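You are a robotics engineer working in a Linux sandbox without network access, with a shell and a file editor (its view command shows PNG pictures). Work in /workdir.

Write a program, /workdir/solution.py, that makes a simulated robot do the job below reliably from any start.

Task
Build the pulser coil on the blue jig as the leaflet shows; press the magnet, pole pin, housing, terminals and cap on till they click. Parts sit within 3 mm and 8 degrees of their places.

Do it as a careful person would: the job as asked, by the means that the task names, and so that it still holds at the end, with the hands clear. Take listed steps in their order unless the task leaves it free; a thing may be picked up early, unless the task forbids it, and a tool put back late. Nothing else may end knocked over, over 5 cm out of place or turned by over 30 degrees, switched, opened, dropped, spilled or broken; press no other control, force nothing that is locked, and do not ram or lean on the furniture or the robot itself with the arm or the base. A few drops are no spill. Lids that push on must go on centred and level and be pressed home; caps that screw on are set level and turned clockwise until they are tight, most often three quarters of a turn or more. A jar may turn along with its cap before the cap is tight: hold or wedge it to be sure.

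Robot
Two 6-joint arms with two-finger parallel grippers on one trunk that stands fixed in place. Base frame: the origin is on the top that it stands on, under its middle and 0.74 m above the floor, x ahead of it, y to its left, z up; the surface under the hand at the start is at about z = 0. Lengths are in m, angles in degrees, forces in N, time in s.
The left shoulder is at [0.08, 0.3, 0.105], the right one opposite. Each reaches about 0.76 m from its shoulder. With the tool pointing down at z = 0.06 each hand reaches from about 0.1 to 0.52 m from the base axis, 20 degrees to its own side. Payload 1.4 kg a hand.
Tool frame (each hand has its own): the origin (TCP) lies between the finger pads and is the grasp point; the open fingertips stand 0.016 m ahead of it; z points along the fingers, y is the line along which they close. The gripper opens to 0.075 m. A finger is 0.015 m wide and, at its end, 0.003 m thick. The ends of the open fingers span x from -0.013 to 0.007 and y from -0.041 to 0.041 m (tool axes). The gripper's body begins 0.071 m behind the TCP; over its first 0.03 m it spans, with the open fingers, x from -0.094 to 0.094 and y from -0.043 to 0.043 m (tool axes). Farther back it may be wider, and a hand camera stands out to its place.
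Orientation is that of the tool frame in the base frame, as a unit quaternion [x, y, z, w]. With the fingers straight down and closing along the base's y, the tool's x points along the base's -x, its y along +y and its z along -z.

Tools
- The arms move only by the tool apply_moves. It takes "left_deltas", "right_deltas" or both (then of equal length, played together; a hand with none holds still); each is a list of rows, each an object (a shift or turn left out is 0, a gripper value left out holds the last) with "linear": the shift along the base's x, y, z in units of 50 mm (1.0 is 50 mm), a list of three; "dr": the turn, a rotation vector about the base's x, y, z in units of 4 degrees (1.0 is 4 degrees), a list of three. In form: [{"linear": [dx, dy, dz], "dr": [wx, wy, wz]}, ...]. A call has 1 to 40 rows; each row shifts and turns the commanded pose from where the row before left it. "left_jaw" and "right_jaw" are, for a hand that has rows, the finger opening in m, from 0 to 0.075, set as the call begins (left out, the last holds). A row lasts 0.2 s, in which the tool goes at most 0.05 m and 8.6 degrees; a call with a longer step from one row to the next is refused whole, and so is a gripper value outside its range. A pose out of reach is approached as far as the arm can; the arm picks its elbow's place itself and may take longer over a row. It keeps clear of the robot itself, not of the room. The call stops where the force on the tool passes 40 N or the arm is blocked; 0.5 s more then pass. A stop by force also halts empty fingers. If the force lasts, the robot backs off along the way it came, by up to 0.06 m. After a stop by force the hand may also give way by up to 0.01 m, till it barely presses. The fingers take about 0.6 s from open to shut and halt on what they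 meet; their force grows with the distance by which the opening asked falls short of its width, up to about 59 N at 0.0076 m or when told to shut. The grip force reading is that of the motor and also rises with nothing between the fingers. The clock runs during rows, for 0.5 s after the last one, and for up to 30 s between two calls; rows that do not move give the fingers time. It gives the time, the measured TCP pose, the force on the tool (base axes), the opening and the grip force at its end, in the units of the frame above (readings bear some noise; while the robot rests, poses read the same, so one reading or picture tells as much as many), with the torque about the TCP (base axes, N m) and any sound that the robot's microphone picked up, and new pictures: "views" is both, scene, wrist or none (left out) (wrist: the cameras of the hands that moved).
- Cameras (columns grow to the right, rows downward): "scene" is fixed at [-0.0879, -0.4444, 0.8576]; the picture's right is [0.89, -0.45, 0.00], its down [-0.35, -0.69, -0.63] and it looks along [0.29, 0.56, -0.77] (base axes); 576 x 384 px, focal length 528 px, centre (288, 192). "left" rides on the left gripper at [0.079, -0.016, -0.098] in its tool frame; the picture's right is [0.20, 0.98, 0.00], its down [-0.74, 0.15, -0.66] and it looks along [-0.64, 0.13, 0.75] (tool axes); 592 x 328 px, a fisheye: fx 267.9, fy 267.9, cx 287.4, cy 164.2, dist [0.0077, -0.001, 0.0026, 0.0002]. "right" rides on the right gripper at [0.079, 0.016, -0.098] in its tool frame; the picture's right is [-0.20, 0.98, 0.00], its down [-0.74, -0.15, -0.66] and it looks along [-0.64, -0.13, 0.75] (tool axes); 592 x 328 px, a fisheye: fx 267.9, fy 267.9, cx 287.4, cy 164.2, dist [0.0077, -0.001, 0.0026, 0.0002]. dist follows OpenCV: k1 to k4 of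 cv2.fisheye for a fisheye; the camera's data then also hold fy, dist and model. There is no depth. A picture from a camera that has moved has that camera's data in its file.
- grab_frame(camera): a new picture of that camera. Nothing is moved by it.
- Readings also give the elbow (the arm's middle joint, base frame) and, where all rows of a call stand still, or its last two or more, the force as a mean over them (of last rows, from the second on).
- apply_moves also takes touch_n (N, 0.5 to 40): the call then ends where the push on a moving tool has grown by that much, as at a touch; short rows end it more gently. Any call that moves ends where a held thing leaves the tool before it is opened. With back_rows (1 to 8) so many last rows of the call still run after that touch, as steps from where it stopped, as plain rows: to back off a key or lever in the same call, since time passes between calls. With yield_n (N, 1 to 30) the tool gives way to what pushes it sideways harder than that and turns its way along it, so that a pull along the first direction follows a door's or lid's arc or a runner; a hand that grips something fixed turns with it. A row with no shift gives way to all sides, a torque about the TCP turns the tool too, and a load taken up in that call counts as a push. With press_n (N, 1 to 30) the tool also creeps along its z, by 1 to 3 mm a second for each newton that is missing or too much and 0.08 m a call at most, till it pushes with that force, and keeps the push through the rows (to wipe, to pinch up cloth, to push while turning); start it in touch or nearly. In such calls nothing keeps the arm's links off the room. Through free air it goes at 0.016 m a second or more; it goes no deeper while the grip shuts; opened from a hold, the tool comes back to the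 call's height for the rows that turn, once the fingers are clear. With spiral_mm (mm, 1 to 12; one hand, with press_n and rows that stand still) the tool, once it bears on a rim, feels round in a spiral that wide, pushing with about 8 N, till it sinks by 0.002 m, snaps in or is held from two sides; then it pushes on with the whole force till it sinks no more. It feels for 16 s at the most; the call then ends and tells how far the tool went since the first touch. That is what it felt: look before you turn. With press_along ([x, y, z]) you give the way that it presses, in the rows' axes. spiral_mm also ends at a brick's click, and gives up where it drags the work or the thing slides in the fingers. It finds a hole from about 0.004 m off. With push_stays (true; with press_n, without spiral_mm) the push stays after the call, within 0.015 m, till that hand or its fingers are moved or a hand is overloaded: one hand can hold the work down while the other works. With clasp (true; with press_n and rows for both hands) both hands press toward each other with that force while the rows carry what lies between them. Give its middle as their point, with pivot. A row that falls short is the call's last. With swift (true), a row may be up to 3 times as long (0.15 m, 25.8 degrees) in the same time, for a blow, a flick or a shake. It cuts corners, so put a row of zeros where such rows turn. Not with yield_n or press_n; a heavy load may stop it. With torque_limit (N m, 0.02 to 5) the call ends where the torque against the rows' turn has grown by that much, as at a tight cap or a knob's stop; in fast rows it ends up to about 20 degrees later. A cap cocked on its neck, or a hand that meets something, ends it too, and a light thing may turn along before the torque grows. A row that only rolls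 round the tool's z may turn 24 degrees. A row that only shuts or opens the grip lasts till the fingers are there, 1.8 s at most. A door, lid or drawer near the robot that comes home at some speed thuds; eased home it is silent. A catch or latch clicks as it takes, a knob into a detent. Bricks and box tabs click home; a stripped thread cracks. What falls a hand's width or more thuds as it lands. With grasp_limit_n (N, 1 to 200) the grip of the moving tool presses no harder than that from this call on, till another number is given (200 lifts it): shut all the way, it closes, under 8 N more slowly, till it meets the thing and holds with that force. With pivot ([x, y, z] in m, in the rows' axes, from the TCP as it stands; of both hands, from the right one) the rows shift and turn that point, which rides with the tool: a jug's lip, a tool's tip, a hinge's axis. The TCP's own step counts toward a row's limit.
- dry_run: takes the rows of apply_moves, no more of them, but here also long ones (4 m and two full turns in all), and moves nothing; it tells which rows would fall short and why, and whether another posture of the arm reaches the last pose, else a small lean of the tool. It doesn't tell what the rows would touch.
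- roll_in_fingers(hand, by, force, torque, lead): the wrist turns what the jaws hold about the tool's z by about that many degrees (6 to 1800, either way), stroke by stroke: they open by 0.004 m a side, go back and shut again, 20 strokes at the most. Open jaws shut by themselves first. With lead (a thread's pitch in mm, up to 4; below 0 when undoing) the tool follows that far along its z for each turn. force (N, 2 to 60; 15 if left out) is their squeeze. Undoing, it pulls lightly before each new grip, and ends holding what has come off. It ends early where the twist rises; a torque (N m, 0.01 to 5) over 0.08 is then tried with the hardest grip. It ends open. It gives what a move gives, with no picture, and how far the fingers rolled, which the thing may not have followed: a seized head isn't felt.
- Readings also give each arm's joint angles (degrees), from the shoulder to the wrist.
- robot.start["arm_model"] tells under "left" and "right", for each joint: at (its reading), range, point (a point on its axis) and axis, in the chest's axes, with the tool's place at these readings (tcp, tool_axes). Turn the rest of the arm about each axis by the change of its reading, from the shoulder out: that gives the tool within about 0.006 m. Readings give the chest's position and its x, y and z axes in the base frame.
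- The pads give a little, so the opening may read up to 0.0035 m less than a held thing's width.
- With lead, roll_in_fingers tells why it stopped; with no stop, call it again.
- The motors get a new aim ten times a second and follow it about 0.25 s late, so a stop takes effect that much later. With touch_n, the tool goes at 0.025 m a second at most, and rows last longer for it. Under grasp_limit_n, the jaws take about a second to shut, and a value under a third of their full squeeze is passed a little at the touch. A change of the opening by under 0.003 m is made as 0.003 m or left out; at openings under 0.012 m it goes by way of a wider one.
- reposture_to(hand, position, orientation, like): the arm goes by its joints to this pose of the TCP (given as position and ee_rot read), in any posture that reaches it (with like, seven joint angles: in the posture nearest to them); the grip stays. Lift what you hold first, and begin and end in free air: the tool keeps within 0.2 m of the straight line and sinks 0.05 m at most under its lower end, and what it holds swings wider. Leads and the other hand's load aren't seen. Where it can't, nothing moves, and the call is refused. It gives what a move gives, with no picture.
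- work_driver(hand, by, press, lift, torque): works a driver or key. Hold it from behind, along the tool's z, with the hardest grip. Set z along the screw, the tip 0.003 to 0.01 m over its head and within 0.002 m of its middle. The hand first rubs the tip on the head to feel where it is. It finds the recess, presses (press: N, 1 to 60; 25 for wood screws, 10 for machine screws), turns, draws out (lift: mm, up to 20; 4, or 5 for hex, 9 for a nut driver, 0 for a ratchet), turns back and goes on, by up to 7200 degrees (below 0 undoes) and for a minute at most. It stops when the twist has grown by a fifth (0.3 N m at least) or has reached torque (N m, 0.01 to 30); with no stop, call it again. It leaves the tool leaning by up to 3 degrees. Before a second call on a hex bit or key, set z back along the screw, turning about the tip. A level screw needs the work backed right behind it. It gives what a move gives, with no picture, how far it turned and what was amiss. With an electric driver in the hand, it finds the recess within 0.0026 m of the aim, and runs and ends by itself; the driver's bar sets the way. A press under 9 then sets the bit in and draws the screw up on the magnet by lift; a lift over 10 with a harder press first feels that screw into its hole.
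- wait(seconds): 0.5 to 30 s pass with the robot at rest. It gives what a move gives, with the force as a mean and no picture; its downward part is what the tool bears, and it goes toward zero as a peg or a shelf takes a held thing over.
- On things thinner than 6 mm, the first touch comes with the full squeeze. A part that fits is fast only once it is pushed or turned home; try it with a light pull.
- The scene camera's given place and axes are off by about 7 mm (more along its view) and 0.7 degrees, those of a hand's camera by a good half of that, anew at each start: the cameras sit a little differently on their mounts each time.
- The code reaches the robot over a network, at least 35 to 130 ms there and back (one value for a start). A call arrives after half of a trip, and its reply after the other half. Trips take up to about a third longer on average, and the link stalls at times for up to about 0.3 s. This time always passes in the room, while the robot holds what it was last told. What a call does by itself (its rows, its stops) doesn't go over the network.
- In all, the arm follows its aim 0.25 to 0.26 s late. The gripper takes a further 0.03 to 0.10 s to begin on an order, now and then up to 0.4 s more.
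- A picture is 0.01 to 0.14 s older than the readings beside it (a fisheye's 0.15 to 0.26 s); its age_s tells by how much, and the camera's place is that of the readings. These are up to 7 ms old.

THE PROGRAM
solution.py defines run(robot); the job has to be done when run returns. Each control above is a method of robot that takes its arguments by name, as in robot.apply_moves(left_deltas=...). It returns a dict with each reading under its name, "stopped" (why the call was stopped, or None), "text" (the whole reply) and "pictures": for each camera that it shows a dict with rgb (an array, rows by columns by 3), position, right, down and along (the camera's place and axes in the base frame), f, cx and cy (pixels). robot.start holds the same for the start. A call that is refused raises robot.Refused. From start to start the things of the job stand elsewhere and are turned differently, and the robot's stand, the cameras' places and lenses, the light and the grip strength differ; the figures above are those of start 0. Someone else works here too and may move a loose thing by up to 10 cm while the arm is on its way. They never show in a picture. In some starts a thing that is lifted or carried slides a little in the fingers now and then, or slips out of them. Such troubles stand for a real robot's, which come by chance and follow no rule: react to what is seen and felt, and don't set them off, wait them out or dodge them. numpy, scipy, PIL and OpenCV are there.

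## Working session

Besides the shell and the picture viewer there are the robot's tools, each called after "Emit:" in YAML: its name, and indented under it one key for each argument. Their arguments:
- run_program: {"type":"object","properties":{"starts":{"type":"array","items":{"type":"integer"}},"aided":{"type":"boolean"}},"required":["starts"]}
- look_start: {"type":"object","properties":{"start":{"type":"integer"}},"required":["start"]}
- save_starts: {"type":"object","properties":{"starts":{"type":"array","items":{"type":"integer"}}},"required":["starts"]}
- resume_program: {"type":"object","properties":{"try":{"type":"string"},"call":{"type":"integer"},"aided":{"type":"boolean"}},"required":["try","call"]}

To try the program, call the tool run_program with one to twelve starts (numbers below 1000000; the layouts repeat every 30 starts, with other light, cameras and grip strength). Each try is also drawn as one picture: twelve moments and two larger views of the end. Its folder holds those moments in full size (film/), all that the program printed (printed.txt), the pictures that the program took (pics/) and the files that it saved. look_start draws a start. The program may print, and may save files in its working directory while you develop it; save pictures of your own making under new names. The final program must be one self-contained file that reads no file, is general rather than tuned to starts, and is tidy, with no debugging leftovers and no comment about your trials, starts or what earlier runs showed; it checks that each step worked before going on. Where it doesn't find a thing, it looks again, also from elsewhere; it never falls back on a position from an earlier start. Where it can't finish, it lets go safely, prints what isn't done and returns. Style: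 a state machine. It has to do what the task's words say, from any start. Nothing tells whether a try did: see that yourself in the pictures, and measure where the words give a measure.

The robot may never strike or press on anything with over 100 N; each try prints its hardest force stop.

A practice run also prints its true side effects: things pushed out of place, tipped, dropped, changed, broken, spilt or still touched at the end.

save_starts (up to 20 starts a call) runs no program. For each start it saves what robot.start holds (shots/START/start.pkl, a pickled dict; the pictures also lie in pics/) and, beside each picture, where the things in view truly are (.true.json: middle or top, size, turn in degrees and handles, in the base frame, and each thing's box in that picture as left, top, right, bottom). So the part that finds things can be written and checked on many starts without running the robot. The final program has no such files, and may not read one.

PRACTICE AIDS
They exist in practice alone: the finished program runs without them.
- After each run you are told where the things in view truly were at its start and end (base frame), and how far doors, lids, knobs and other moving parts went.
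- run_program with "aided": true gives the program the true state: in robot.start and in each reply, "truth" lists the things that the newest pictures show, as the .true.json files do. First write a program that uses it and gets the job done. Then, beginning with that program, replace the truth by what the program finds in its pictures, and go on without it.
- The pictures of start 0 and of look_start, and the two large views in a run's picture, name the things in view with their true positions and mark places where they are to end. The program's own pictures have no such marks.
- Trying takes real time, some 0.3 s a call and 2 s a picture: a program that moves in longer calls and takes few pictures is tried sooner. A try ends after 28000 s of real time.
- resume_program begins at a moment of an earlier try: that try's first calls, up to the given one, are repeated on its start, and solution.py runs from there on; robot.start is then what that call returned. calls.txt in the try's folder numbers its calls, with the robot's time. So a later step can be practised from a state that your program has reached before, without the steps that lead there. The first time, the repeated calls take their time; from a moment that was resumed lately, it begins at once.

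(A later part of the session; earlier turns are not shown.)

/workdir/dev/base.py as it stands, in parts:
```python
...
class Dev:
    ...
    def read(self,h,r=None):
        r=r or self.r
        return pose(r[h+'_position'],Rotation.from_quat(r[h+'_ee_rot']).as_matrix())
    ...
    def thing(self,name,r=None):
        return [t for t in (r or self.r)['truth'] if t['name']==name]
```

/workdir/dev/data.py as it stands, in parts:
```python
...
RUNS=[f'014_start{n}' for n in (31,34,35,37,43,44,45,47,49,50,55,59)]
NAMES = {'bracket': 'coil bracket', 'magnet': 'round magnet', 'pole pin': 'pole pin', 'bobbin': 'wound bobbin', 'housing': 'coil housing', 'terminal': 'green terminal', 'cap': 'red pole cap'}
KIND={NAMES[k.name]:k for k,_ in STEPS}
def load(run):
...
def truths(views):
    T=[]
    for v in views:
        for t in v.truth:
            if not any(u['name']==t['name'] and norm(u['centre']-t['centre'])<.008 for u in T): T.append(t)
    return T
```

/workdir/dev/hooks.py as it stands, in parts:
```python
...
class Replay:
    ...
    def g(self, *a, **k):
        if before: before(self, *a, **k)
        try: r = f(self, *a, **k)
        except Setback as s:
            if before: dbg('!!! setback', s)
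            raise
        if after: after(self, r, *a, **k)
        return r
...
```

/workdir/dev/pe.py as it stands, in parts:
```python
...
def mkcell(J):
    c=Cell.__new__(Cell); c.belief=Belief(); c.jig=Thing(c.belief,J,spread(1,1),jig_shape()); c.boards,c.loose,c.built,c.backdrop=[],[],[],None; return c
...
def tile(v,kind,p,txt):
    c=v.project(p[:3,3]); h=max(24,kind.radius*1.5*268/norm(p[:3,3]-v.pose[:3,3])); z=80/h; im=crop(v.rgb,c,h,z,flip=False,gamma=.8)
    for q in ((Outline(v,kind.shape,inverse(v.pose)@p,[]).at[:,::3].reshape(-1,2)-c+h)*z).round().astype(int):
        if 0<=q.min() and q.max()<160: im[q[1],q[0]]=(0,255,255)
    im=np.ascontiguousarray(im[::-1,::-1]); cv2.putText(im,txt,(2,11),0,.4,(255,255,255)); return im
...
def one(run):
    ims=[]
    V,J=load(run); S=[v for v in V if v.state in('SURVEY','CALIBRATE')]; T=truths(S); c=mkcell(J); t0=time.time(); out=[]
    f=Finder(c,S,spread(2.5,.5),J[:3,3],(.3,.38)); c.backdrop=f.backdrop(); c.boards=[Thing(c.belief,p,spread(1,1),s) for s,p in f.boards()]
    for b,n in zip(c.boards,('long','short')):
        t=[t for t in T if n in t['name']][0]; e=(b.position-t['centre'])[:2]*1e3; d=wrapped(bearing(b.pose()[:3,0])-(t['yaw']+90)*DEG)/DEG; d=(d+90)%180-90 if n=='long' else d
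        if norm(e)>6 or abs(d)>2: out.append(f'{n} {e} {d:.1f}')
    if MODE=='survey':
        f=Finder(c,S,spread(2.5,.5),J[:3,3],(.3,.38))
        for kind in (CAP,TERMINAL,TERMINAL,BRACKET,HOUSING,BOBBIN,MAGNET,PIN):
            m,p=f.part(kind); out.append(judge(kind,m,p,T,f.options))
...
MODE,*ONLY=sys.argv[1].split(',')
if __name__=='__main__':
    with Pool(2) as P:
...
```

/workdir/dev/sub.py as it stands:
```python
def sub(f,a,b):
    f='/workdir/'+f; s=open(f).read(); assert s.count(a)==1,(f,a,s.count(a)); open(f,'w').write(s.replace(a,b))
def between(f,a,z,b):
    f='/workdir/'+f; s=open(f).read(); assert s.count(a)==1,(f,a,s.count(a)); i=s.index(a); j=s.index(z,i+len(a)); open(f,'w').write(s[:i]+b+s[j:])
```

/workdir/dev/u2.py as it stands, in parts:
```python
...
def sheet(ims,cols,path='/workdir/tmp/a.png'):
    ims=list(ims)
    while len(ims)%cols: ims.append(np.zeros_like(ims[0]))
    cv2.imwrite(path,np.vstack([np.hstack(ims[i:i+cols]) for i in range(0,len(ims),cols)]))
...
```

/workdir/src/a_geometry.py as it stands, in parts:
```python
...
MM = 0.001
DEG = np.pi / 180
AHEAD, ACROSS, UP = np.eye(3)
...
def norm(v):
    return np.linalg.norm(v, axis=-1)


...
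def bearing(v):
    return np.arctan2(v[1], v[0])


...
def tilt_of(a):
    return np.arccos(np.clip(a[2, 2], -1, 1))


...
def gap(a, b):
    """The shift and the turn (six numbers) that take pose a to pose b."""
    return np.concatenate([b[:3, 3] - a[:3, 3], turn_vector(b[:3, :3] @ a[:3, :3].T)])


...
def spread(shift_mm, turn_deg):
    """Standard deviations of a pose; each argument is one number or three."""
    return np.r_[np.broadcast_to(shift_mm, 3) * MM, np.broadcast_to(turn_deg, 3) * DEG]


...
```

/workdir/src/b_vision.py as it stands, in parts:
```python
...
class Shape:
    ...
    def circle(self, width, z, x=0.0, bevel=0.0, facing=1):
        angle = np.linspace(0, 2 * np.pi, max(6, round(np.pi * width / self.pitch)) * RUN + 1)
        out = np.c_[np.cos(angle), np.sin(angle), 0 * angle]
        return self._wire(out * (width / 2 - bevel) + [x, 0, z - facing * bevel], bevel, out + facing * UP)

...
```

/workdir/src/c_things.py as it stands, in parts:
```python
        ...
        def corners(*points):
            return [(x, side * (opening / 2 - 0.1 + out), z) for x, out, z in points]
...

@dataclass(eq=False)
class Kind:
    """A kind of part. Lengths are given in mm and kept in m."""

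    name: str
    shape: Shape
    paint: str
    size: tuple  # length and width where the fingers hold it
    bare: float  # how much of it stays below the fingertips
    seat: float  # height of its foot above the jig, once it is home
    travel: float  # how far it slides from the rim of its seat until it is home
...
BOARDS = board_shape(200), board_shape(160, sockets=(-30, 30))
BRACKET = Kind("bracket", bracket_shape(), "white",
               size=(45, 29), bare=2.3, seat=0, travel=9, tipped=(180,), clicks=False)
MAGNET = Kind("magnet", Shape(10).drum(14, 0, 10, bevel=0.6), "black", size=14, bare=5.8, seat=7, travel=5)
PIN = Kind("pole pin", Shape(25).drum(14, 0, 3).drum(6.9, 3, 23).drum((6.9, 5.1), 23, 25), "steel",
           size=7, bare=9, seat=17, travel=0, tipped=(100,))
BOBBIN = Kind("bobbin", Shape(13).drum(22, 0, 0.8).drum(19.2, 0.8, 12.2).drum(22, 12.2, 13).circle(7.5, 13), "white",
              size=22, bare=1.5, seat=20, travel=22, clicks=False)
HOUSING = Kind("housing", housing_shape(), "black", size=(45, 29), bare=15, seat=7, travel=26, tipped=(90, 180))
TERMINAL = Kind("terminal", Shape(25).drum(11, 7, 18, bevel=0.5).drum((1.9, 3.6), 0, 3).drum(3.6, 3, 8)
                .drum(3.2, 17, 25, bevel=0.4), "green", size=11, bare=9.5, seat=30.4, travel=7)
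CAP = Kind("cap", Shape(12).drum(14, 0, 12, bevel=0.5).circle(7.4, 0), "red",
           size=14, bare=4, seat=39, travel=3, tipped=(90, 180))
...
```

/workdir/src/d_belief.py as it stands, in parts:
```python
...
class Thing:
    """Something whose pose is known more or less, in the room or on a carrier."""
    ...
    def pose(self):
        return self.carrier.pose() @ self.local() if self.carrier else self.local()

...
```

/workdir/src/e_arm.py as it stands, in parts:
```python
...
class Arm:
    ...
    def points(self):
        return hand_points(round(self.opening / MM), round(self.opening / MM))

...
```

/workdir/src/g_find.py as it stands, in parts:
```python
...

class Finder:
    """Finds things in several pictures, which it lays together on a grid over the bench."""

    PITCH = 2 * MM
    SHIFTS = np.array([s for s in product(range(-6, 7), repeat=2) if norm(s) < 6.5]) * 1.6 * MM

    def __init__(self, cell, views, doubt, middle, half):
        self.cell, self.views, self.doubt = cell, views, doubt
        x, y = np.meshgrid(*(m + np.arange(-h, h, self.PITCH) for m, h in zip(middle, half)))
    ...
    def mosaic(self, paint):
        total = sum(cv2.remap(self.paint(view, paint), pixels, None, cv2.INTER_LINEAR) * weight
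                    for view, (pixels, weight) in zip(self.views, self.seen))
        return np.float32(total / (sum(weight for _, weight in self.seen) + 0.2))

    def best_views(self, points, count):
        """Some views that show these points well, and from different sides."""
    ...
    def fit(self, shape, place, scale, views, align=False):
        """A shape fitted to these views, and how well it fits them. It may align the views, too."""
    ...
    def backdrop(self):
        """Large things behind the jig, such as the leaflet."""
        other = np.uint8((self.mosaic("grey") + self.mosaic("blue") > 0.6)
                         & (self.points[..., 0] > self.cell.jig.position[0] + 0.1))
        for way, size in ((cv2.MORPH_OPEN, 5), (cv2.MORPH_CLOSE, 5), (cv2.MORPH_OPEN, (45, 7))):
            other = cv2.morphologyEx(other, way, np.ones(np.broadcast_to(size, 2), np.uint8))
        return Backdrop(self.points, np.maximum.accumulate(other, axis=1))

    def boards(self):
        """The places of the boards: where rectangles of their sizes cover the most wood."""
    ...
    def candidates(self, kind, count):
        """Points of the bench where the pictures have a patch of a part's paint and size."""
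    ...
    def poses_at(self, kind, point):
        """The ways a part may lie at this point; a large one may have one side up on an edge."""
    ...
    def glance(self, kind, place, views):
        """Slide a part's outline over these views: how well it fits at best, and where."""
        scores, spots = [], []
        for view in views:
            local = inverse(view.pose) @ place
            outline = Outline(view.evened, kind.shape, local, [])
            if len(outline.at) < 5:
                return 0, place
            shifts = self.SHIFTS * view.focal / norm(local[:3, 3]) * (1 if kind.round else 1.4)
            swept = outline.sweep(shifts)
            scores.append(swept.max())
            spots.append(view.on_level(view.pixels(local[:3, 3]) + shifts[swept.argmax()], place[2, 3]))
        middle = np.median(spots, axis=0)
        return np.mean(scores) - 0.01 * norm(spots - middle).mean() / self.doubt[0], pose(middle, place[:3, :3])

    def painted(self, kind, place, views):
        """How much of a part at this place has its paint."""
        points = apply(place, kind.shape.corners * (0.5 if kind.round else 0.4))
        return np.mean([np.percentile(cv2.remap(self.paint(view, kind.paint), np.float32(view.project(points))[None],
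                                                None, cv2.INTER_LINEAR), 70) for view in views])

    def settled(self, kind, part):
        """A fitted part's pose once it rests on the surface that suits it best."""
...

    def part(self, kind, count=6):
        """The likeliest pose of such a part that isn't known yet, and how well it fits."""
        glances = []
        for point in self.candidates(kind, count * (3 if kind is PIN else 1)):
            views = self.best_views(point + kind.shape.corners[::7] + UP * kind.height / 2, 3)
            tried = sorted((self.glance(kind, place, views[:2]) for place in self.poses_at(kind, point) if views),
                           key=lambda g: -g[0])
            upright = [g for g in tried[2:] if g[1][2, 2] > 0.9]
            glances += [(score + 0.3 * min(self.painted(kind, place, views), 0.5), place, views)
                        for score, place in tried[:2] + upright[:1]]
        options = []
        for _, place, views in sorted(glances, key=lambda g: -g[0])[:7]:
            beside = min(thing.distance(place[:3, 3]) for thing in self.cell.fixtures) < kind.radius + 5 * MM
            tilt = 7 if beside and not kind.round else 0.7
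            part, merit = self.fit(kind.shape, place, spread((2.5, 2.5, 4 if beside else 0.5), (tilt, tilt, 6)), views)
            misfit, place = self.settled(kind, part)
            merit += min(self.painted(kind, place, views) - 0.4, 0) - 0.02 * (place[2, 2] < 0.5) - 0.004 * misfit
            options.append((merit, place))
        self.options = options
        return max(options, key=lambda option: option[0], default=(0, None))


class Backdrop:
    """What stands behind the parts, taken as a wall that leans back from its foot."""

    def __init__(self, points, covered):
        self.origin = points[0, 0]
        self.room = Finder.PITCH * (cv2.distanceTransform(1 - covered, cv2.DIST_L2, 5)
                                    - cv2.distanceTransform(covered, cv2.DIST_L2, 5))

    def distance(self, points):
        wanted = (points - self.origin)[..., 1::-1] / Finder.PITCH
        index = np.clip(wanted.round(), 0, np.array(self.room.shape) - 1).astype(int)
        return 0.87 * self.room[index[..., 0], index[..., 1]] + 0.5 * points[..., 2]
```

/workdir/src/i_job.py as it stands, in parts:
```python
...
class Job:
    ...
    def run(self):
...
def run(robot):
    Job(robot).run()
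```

```bash
cd /workdir && cp -r src bak/src_$(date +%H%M) && cat > tmp/p1.py <<'E'
import sys; sys.argv=['x','survey']+sys.argv[1:]
exec(open('/workdir/dev/pe.py').read().split("if __name__")[0])
import os
def prep(run):
    V,J=load(run); S=[v for v in V if v.state in('SURVEY','CALIBRATE')]; T=truths(S); c=mkcell(J)
    fn=f'/workdir/tmp/prep_{run}.pkl'
    if not os.path.exists(fn):
        f=Finder(c,S,spread(2.5,.5),J[:3,3],(.3,.38)); c.backdrop=f.backdrop(); B=f.boards(); c.boards=[Thing(c.belief,p,spread(1,1),s) for s,p in B]
        f=Finder(c,S,spread(2.5,.5),J[:3,3],(.3,.38)); L=[]
        for kind in (CAP,TERMINAL,TERMINAL,BRACKET,HOUSING,BOBBIN,MAGNET):
            m,p=f.part(kind)
            if p is not None: c.loose.append(Thing(c.belief,p,spread(1,1),kind.shape,kind=kind)); L.append((kind.name,p))
        pickle.dump(([v.pose for v in S],c.backdrop.__dict__,[(BOARDS.index(s),p) for s,p in B],L),open(fn,'wb'))
    P,bd,B,L=pickle.load(open(fn,'rb'))
    for v,p in zip(S,P): v.pose=p
    c.backdrop=Backdrop.__new__(Backdrop); c.backdrop.__dict__=bd; c.boards=[Thing(c.belief,p,spread(1,1),BOARDS[i]) for i,p in B]
    c.loose=[Thing(c.belief,p,spread(1,1),KIND[NAMES[n]].shape,kind=KIND[NAMES[n]]) for n,p in L]
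    return Finder(c,S,spread(2.5,.5),J[:3,3],(.3,.38)),T
def one(run):
    f,T=prep(run); t=[t for t in T if t['name']=='pole pin'][0]
    C=list(f.candidates(PIN,60)); d=[norm((p-t['centre'])[:2]) for p in C]; k=int(np.argmin(d))
    m=f.mosaic('steel'); im=cv2.cvtColor(np.uint8(np.clip(m*400,0,255)),cv2.COLOR_GRAY2BGR)
    q=lambda p: tuple(np.int32((p-f.points[0,0])[:2]/f.PITCH).tolist())
    for p in C[:18]: cv2.circle(im,q(p),6,(0,255,255))
    cv2.circle(im,q(t['centre']),10,(0,0,255))
    return f'{run[-2:]} rank {k}/{len(C)} d {d[k]*1e3:.0f} tilt {t["tilt"]} at {(t["centre"]-f.cell.jig.position)*1e3}',np.ascontiguousarray(im.transpose(1,0,2)[::-1,::-1][:300,:380])
if __name__=='__main__':
    with Pool(2) as P:
        R=P.map(one,RUNS)
    for r,_ in R: print(r)
    sheet([i for _,i in R],4)
E
OMP_NUM_THREADS=1 python3 tmp/p1.py
```

```text
31 rank 1/60 d 6 tilt 0 at [-205.  142.   -3.]
34 rank 6/60 d 4 tilt 0 at [116.  47.  -3.]
35 rank 17/60 d 2 tilt 0 at [ 96. 288.  -3.]
37 rank 3/60 d 6 tilt 0 at [-94. -10.  -3.]
43 rank 4/60 d 7 tilt 0 at [ 47. 196.  -3.]
44 rank 5/60 d 3 tilt 0 at [ 11. 162.   6.]
45 rank 4/60 d 2 tilt 0 at [-155.  126.   -3.]
47 rank 4/60 d 7 tilt 100 at [ 81. 227. -11.]
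49 rank 7/60 d 1 tilt 0 at [-69.  45.  -3.]
50 rank 6/60 d 7 tilt 0 at [-160.   39.   -3.]
55 rank 2/60 d 9 tilt 99 at [-33. -70. -11.]
59 rank 5/60 d 7 tilt 100 at [ 43.  59. -11.]
```

View /workdir/tmp/a.png

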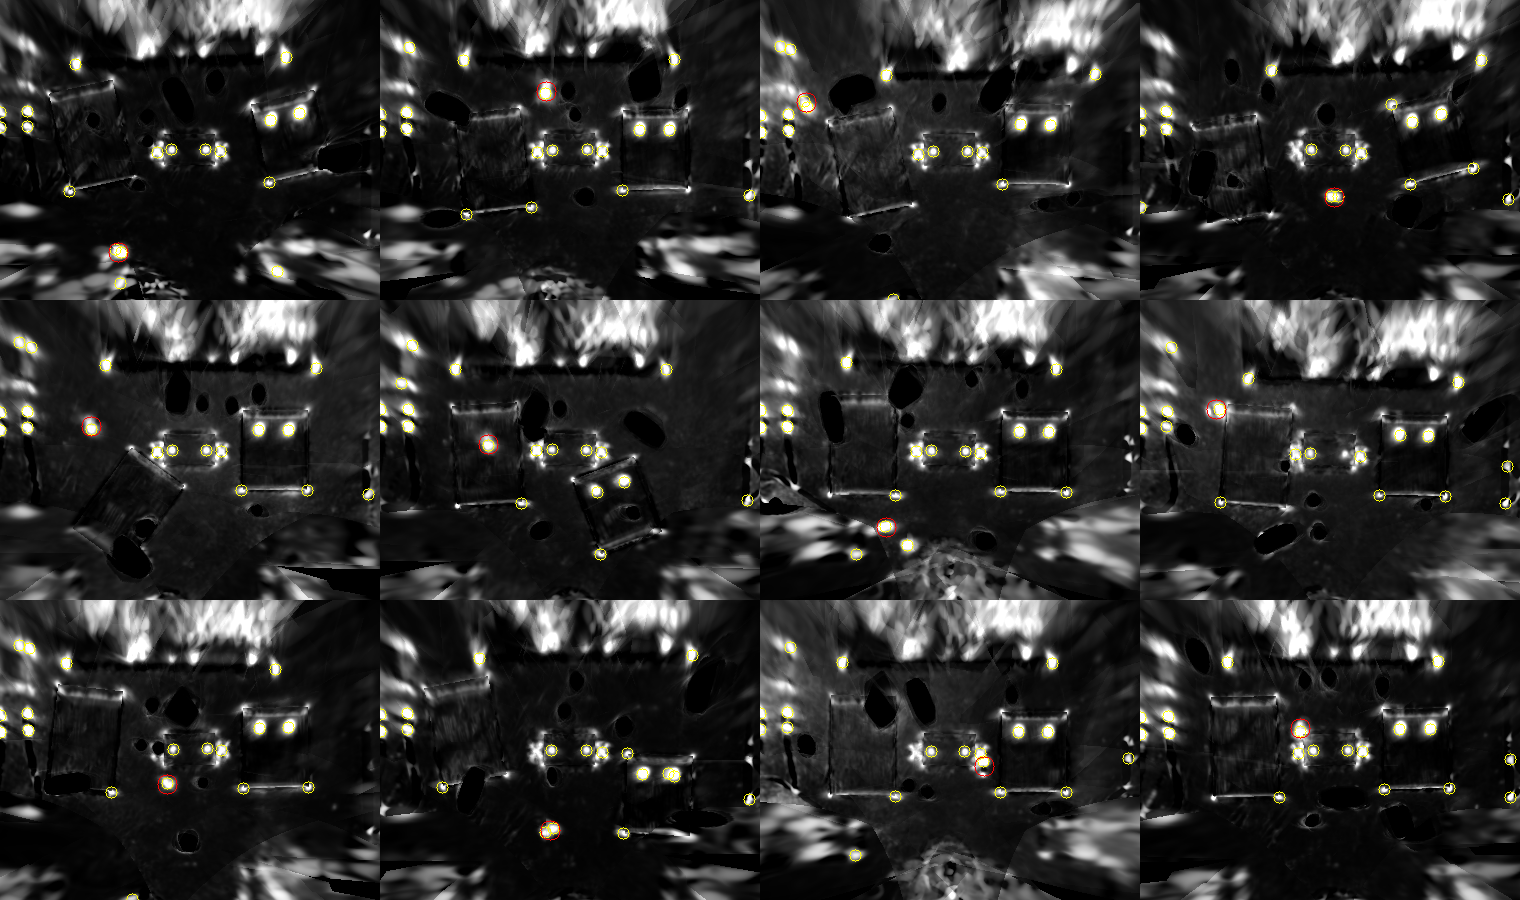

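```bash
cd /workdir && cat > tmp/p2.py <<'E'
exec(open('/workdir/tmp/p1.py').read().split("def one")[0])
def one(run):
    f,T=prep(run); t=[t for t in T if t['name']=='pole pin'][0]; kind=PIN; J=f.cell.jig.position*[1,1,0]; out=[run]; G=[]
    for point in f.candidates(kind,18):
        views = f.best_views(point + kind.shape.corners[::7] + UP * kind.height / 2, 3)
        tried = sorted((f.glance(kind, place, views[:2]) for place in f.poses_at(kind, point) if views), key=lambda g: -g[0])
        upright = [g for g in tried[2:] if g[1][2, 2] > 0.9]
        for s,p in tried[:2]+upright[:1]: G.append((s+.3*min(f.painted(kind,p,views),.5),s,p,views))
    G.sort(key=lambda g:-g[0]); ims=[]
    for i,(a,s,p,views) in enumerate(G):
        tr=norm((p[:3,3]-t['centre'])[:2])<.015
        if i<4 or tr:
            part,m=f.fit(kind.shape,p,spread((2.5,2.5,.5),(.7,.7,6)),views); q=part.pose()
            out.append(f"  {i} {'T' if tr else ' '} g{a:.2f} s{s:.2f} m{m:.2f} pt{f.painted(kind,q,views):.2f} {(q[:3,3]-J)*1e3} t{tilt_of(q)/DEG:.0f}")
            if tr and abs(tilt_of(q)/DEG-t['tilt'])<20 and len(ims)<3: ims+=[tile(v,kind,q,run[-2:]) for v in views]
    return '\n'.join(out),ims
if __name__=='__main__':
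    with Pool(2) as P: R=P.map(one,['014_start'+s for s in '43 44 47 55 59'.split()])
    for r,_ in R: print(r)
    sheet(sum([i for _,i in R],[]),6)
E
OMP_NUM_THREADS=1 python3 tmp/p2.py
```

```text
014_start43
  0   g0.88 s0.73 m0.36 pt0.72 [ 36. 326.   5.] t100
  1   g0.86 s0.71 m0.35 pt0.54 [ 64. 379.   5.] t100
  2   g0.86 s0.71 m0.34 pt0.58 [ 65. 379.   5.] t100
  3   g0.85 s0.70 m0.40 pt0.88 [ 72. 329.   5.] t100
  10 T g0.81 s0.66 m0.62 pt0.71 [ 48. 198.  13.] t0
  35 T g0.68 s0.53 m0.34 pt0.75 [ 46. 197.   5.] t100
014_start44
  0   g0.90 s0.75 m0.42 pt0.77 [ 42. 326.   5.] t100
  1   g0.88 s0.73 m0.41 pt0.63 [ 69. 380.   5.] t100
  2   g0.88 s0.73 m0.43 pt0.70 [ 68. 380.   5.] t100
  3   g0.87 s0.72 m0.35 pt0.71 [ 57. 376.   5.] t100
  10 T g0.82 s0.67 m0.65 pt0.69 [ 14. 164.  21.] t0
  31 T g0.71 s0.56 m0.29 pt0.74 [ 15. 167.  14.] t100
014_start47
  0   g0.88 s0.73 m0.41 pt0.68 [ 64. 380.   5.] t100
  1   g0.88 s0.73 m0.38 pt0.65 [ 70. 384.   5.] t100
  2   g0.87 s0.72 m0.41 pt0.61 [ 51. 328.   5.] t100
  3   g0.87 s0.72 m0.42 pt0.82 [ 48. 381.   5.] t100
  15 T g0.79 s0.64 m0.51 pt0.85 [ 79. 228.   5.] t100
  16 T g0.79 s0.64 m0.37 pt0.81 [ 80. 228.   5.] t100
  39 T g0.68 s0.53 m0.31 pt0.76 [ 69. 215.  12.] t0
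014_start55
  0   g0.87 s0.72 m0.44 pt0.72 [ 36. 327.   5.] t100
  1   g0.86 s0.71 m0.42 pt0.70 [ 61. 380.   5.] t100
  2   g0.86 s0.71 m0.39 pt0.66 [ 61. 381.   5.] t100
  3   g0.86 s0.71 m0.44 pt0.67 [ 65. 328.   5.] t99
  9 T g0.81 s0.66 m0.35 pt0.88 [-23. -62.   5.] t100
  10 T g0.80 s0.65 m0.34 pt0.88 [-24. -61.   5.] t100
  17 T g0.78 s0.63 m0.32 pt0.85 [-32. -66.  12.] t1
014_start59
  0   g0.89 s0.74 m0.40 pt0.61 [ 55. 321.   5.] t100
  1   g0.86 s0.71 m0.35 pt0.59 [ 52. 379.   5.] t100
  2   g0.86 s0.71 m0.41 pt0.56 [ 59. 327.   5.] t100
  3   g0.85 s0.70 m0.34 pt0.87 [ 40. 321.   5.] t100
  13 T g0.80 s0.65 m0.56 pt0.89 [43. 59.  5.] t99
  15 T g0.78 s0.63 m0.47 pt0.83 [45. 59.  5.] t100
  21 T g0.77 s0.62 m0.34 pt0.85 [35. 59. 12.] t0
```

View /workdir/tmp/a.png

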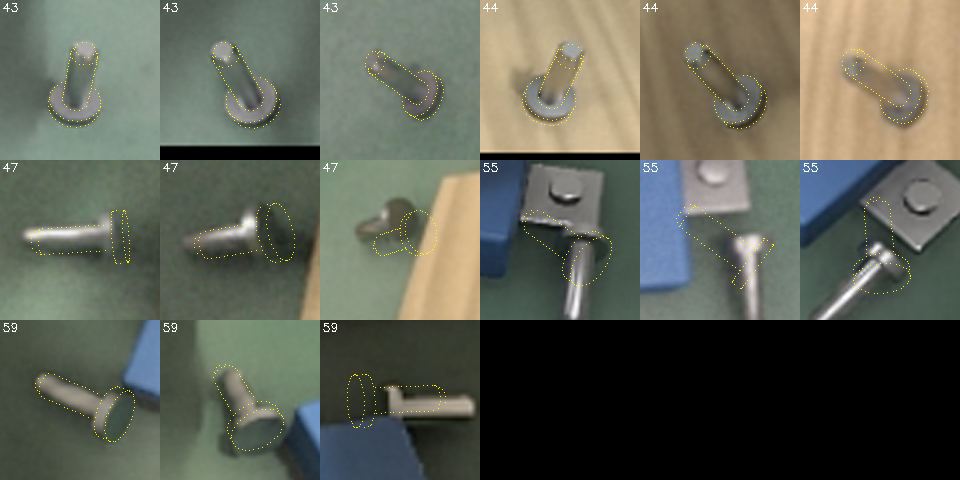

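```bash
cd /workdir && cat > tmp/e.py <<'E'
exec(open('/workdir/dev/sub.py').read())
f='src/g_find.py'
sub(f,"scores.append(swept.max())","scores.append(swept.max() - 0.6 * swept.mean())")
between(f,"    def part(self, kind, count=6):","\n\nclass Backdrop",'''    def judged(self, kind, place, views):
        """How well a part fits near this pose, and its exact pose."""
        beside = min(thing.distance(place[:3, 3]) for thing in self.cell.fixtures) < kind.radius + 5 * MM
        tilt = 7 if beside and not kind.round else 0.7
        part, merit = self.fit(kind.shape, place, spread((2.5, 2.5, 4 if beside else 0.5), (tilt, tilt, 6)), views)
        misfit, place = self.settled(kind, part)
        merit += min(self.painted(kind, place, views) - 0.4, 0) - 0.02 * (place[2, 2] < 0.5) - 0.004 * misfit
        return Lead(kind, place, merit)

    def leads(self, kind, count):
        """Where such a part may lie that isn't known yet, the likeliest place first."""
        glances = []
        for point in self.candidates(kind, count * (3 if kind is PIN else 1)):
            views = self.best_views(point + kind.shape.corners[::7] + UP * kind.height / 2, 3)
            tried = sorted((self.glance(kind, place, views[:2]) for place in self.poses_at(kind, point) if views),
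                           key=lambda g: -g[0])
            upright = [g for g in tried[3:] if g[1][2, 2] > 0.9]
            glances += [(score + 0.3 * min(self.painted(kind, place, views), 0.5), place, views)
                        for score, place in tried[:3] + upright[:1]]
        glances = sorted(glances, key=lambda g: -g[0])[:14 if kind is PIN else 8]
        leads = []
        for lead in sorted((self.judged(kind, place, views) for _, place, views in glances), key=lambda a: -a.merit):
            if all(norm(gap(lead.place, other.place)[:2]) > 1.5 * kind.radius for other in leads):
                leads.append(lead)
        return leads
''')
sub(f,'''class Finder:''','''@dataclass(eq=False)
class Lead:
    """A place where a part seems to lie."""

    kind: Kind
    place: np.ndarray
    merit: float


class Finder:''')
f='dev/pe.py'
sub(f,"def one(run):","def part(f,kind,count=6):\n    L=f.leads(kind,count); f.options=[(l.merit,l.place) for l in L]; return f.options[0] if L else (0,None)\nFinder.part=part\ndef one(run):")
E
python3 tmp/e.py && OMP_NUM_THREADS=1 timeout 570 python3 dev/pe.py survey
```

```text
31 37s cap 71/0 | ter 65/0 | ter 62/0 | bra 49/40 | hou 70/42 [ 0. -2.  0.] t20/19 | bob 57/0 | mag 67/42 | pol 59/38
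34 32s cap 85/0 | ter 68/0 | ter 66/0 | bra 57/38 [-2.  1. -1.] t9/11 | hou 79/34 | bob 66/0 | mag 82/0 | pol 54/42
35 37s cap 82/0 | ter 64/0 | ter 63/0 | bra 52/36 | hou 59/0 [ 3. -2. -0.] t90/90 | bob 40/0 | mag 67/45 | pol 66/40
37 37s cap 86/0 | ter 68/0 | ter 71/0 | bra 55/37 | hou 86/20 | bob 60/0 | mag 72/39 | pol 54/45
43 34s cap 85/0 | ter 69/0 | ter 59/0 | bra 53/30 | hou 75/37 | bob 60/32 | mag 70/38 | pol 62/40
44 40s !!cap 56/0 [-2.  2.  1.] t90/0 | ter 54/0 [2. 2. 0.] t90/91 | ter 42/0 [4. 4. 0.] t90/91 | bra 58/27 | hou 72/20 [ 3.  1. -0.] t90/90 | bob 60/0 | mag 72/42 | pol 63/44
45 35s cap 84/0 | ter 68/0 | ter 63/0 | bra 64/37 | hou 72/43 [ 0.  0. -0.] t13/13 | bob 63/0 | !!mag 49/49 [ 80. 281.   2.] t90/0 | pol 58/48
47 34s long [-4.  5.] -1.0 | short [-12.   2.] -1.5 | !!cap 77/0 [-7.  8. -0.] t0/0 | ter 71/0 | !!ter 71/0 [-12.   4.  -0.] t0/0 | !!bra 62/35 [-3.  9.  0.] t0/0 | !!hou 78/0 [-14.  -2.   0.] t0/0 | bob 53/39 | mag 72/33 | !!pol 47/47 [126.  97.   0.] t100/100
49 32s !!cap 75/0 [ 2. -2. -4.] t0/1 | ter 69/0 | ter 63/0 | bra 57/40 | hou 80/59 | bob 60/0 | mag 72/54 | pol 60/41
50 29s cap 83/0 | !!ter 59/59 [ -1. -22.  -9.] t0/0 | ter 56/0 [-1.  1.  0.] t90/91 | bra 60/38 [-3.  1.  0.] t9/9 | hou 77/0 | bob 65/0 | mag 66/49 | pol 66/36
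55 36s cap 82/0 | ter 64/0 | ter 63/0 | bra 55/40 | hou 64/0 | bob 55/30 | mag 65/44 | !!pol 42/42 [-182.  276.    0.] t100/99
59 32s cap 88/0 | ter 67/0 | ter 64/0 | bra 62/41 | hou 85/0 | bob 59/0 | mag 74/44 | !!pol 46/46 [139. 137.   0.] t100/100
```

```bash
cd /workdir && cat > tmp/e.py <<'E'
exec(open('/workdir/dev/sub.py').read())
f='src/g_find.py'
between(f,"    def leads(self, kind, count):","\n\nclass Backdrop",'''    def leads(self, kind, count):
        """Where such a part may lie that isn't known yet, the likeliest place first."""
        fits, leads = [], []
        for point in self.candidates(kind, count * (3 if kind is PIN else 1)):
            views = self.best_views(point + kind.shape.corners[::7] + UP * kind.height / 2, 3)
            glances = [self.glance(kind, place, views[:2]) for place in self.poses_at(kind, point) if views]
            places = [place for _, place in sorted(glances, key=lambda glance: -glance[0])]
            upright = [place for place in places[3:] if place[2, 2] > 0.9]
            fits += [self.judged(kind, place, views) for place in places[:3] + upright[:1]]
        for lead in sorted(fits, key=lambda fit: -fit.merit):
            if all(norm(gap(lead.place, other.place)[:2]) > 1.5 * kind.radius for other in leads):
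                leads.append(lead)
        return leads
''')
E
python3 tmp/e.py && OMP_NUM_THREADS=1 timeout 570 python3 dev/pe.py survey 44 47 55 59
```

```text
44 51s !!cap 56/0 [-2.  2.  1.] t90/0 | ter 54/0 [2. 2. 0.] t90/91 | ter 42/0 [4. 4. 0.] t90/91 | bra 58/27 | hou 72/38 [ 3.  1. -0.] t90/90 | bob 60/34 | mag 72/42 | pol 63/48
47 50s long [-4.  5.] -1.0 | short [-12.   2.] -1.5 | cap 77/0 | ter 71/0 | !!ter 71/0 [-12.   4.  -0.] t0/0 | !!bra 62/35 [-3.  9.  0.] t0/0 | !!hou 78/42 [-14.  -2.   0.] t0/0 | bob 53/39 | mag 72/38 | !!pol 47/47 [126.  97.   0.] t100/100
55 62s cap 82/0 | ter 64/0 | ter 63/0 | bra 55/40 | hou 64/34 | bob 55/36 | mag 65/44 | !!pol 42/42 [-182.  276.    0.] t100/99
59 58s cap 89/0 | ter 67/0 | ter 68/0 | bra 62/41 | hou 85/43 | bob 62/31 | mag 74/44 | pol 54/46 [0. 0. 0.] t100/100
```

View /workdir/tmp/a.png

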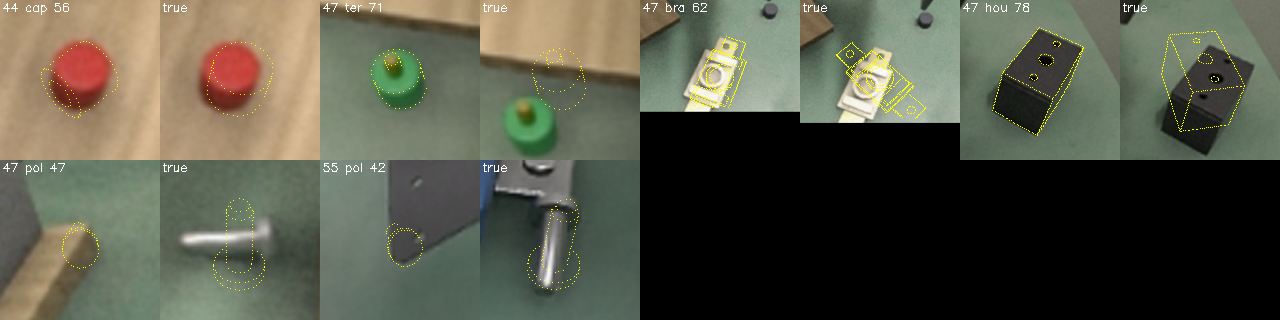

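```bash
cd /workdir && cat > tmp/p2.py <<'E'
exec(open('/workdir/tmp/p1.py').read().split("def one")[0])
def one(a):
    run,kind=a; kind=KIND[kind]; f,T=prep('014_start'+run); t=[t for t in T if t['name']==NAMES[kind.name]][0]; J=f.cell.jig.position*[1,1,0]; out=[f"{run} {(t['centre']-J)*1e3} {t['yaw']}"]
    f.cell.loose=[p for p in f.cell.loose if p.kind is not kind]
    for point in f.candidates(kind,18):
        if norm((point-t['centre'])[:2])>.02: continue
        views = f.best_views(point + kind.shape.corners[::7] + UP * kind.height / 2, 3); out.append(f'{(point-J)*1e3} {[v.n for v in views]}')
        tried = sorted((f.glance(kind, place, views[:2]) for place in f.poses_at(kind, point) if views), key=lambda g: -g[0])
        for i,(s,p) in enumerate(tried):
            l=f.judged(kind,p,views); q=l.place
            if i<3 or l.merit>.45 or p[2,2]>.9: out.append(f"  {i} s{s:.2f} m{l.merit:.2f} {(p[:3,3]-J)*1e3} {(q[:3,3]-J)*1e3} t{tilt_of(q)/DEG:.0f} h{bearing(q[:3,2])/DEG:.0f}")
    return '\n'.join(out)
if __name__=='__main__':
    with Pool(2) as P: print('\n'.join(P.map(one,[('44','red pole cap'),('47','pole pin'),('55','pole pin')])))
E
OMP_NUM_THREADS=1 python3 tmp/p2.py
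```

```text
44 [-124. -128.   15.] 140.0
[-126. -126.    9.] [31, 39, 12]
  0 s0.57 m0.53 [-126. -126.   15.] [-126. -127.   15.] t0 h-24
  1 s0.54 m0.38 [-126. -126.   16.] [-126. -126.   16.] t90 h-78
  2 s0.54 m0.39 [-126. -126.   16.] [-126. -126.   16.] t90 h-62
  7 s0.53 m0.50 [-126. -126.   16.] [-126. -126.   16.] t90 h-4
  8 s0.53 m0.45 [-126. -127.   16.] [-126. -126.   16.] t90 h155
  9 s0.53 m0.49 [-126. -126.   16.] [-126. -126.   16.] t90 h178
  13 s0.46 m0.52 [-125. -125.   15.] [-125. -126.   15.] t180 h-90
[-124. -118.    9.] [31, 39, 12]
  0 s0.59 m0.37 [-126. -126.   15.] [-126. -127.   15.] t0 h156
  1 s0.57 m0.56 [-126. -126.   16.] [-126. -126.   16.] t90 h-9
  2 s0.57 m0.37 [-126. -127.   16.] [-125. -127.   16.] t90 h-77
  5 s0.56 m0.49 [-126. -126.   16.] [-126. -126.   16.] t90 h178
  6 s0.56 m0.45 [-126. -126.   16.] [-126. -126.   16.] t90 h154
  13 s0.50 m0.52 [-125. -125.   15.] [-125. -126.   15.] t180 h-90
[-128. -134.    9.] [31, 39, 12]
  0 s0.58 m0.37 [-126. -126.   15.] [-126. -127.   15.] t0 h174
  1 s0.56 m0.40 [-126. -126.   16.] [-126. -126.   16.] t90 h-78
  2 s0.55 m0.37 [-126. -126.   16.] [-125. -126.   16.] t90 h103
  4 s0.55 m0.56 [-126. -126.   16.] [-126. -126.   16.] t90 h-9
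  12 s0.54 m0.49 [-126. -126.   16.] [-126. -126.   16.] t90 h178
  13 s0.47 m0.52 [-125. -125.   15.] [-125. -126.   15.] t180 h-90
[-134. -128.    9.] [31, 39, 12]
  0 s0.58 m0.37 [-126. -127.   15.] [-126. -127.   15.] t0 h3
  1 s0.57 m0.50 [-126. -127.   16.] [-126. -126.   16.] t90 h-4
  2 s0.57 m0.40 [-126. -127.   16.] [-126. -126.   16.] t90 h-79
  5 s0.56 m0.50 [-126. -127.   16.] [-126. -126.   16.] t90 h175
  12 s0.54 m0.45 [-126. -127.   16.] [-126. -126.   16.] t90 h155
  13 s0.49 m0.52 [-125. -126.   15.] [-125. -126.   15.] t180 h-90
[-118. -124.    9.] [31, 39, 12]
  0 s0.60 m0.37 [-126. -126.   15.] [-126. -127.   15.] t0 h-180
  1 s0.57 m0.40 [-126. -126.   16.] [-126. -126.   16.] t90 h-77
  2 s0.56 m0.38 [-126. -126.   16.] [-125. -126.   16.] t90 h103
  4 s0.56 m0.45 [-126. -127.   16.] [-126. -126.   16.] t90 h155
  8 s0.55 m0.48 [-126. -126.   16.] [-126. -126.   16.] t90 h178
  11 s0.54 m0.51 [-126. -126.   16.] [-126. -126.   16.] t90 h-5
  13 s0.49 m0.52 [-125. -126.   15.] [-125. -126.   15.] t180 h-90
[-120. -132.    9.] [31, 39, 12]
  0 s0.59 m0.36 [-125. -126.   15.] [-126. -127.   15.] t0 h-180
  1 s0.57 m0.40 [-125. -127.   16.] [-125. -126.   16.] t90 h-77
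  2 s0.56 m0.37 [-125. -127.   16.] [-125. -126.   16.] t90 h103
  6 s0.55 m0.45 [-125. -127.   16.] [-126. -126.   16.] t90 h154
  11 s0.53 m0.45 [-125. -126.   16.] [-126. -127.   16.] t90 h179
  12 s0.52 m0.55 [-126. -126.   16.] [-126. -126.   16.] t90 h-8
  13 s0.49 m0.52 [-125. -126.   15.] [-126. -126.   15.] t180 h-90
[-132. -120.    9.] [31, 39, 12]
  0 s0.60 m0.51 [-125. -126.   15.] [-126. -126.   15.] t0 h39
  1 s0.59 m0.52 [-126. -127.   16.] [-126. -126.   16.] t90 h-5
  2 s0.58 m0.48 [-126. -127.   16.] [-126. -126.   16.] t90 h179
  11 s0.56 m0.45 [-125. -126.   16.] [-126. -126.   16.] t90 h155
  13 s0.51 m0.52 [-125. -126.   15.] [-125. -126.   15.] t180 h-90
47 [ 81. 227.   5.] -47.0
[ 80. 220.   0.] [26, 24, 5]
  0 s0.35 m0.25 [ 72. 215.   5.] [ 74. 214.   5.] t100 h-120
  1 s0.35 m0.34 [ 80. 228.   5.] [ 80. 229.   5.] t100 h-48
  2 s0.35 m0.35 [ 80. 227.   5.] [ 80. 228.   5.] t100 h-39
  4 s0.34 m0.49 [ 78. 223.   5.] [ 79. 227.   5.] t100 h90
  16 s0.27 m0.29 [ 72. 219.  13.] [ 71. 214.  12.] t0 h94
55 [-33. -70.   5.] 86.0
[-24. -68.   0.] [7, 14, 3]
  0 s0.40 m0.29 [-24. -62.   5.] [-24. -61.   5.] t100 h62
  1 s0.38 m0.33 [-23. -62.   5.] [-21. -61.   5.] t100 h45
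  2 s0.37 m0.37 [-34. -68.   5.] [-35. -68.   5.] t100 h-176
  3 s0.36 m0.34 [-33. -66.  13.] [-31. -66.  12.] t0 h6
```

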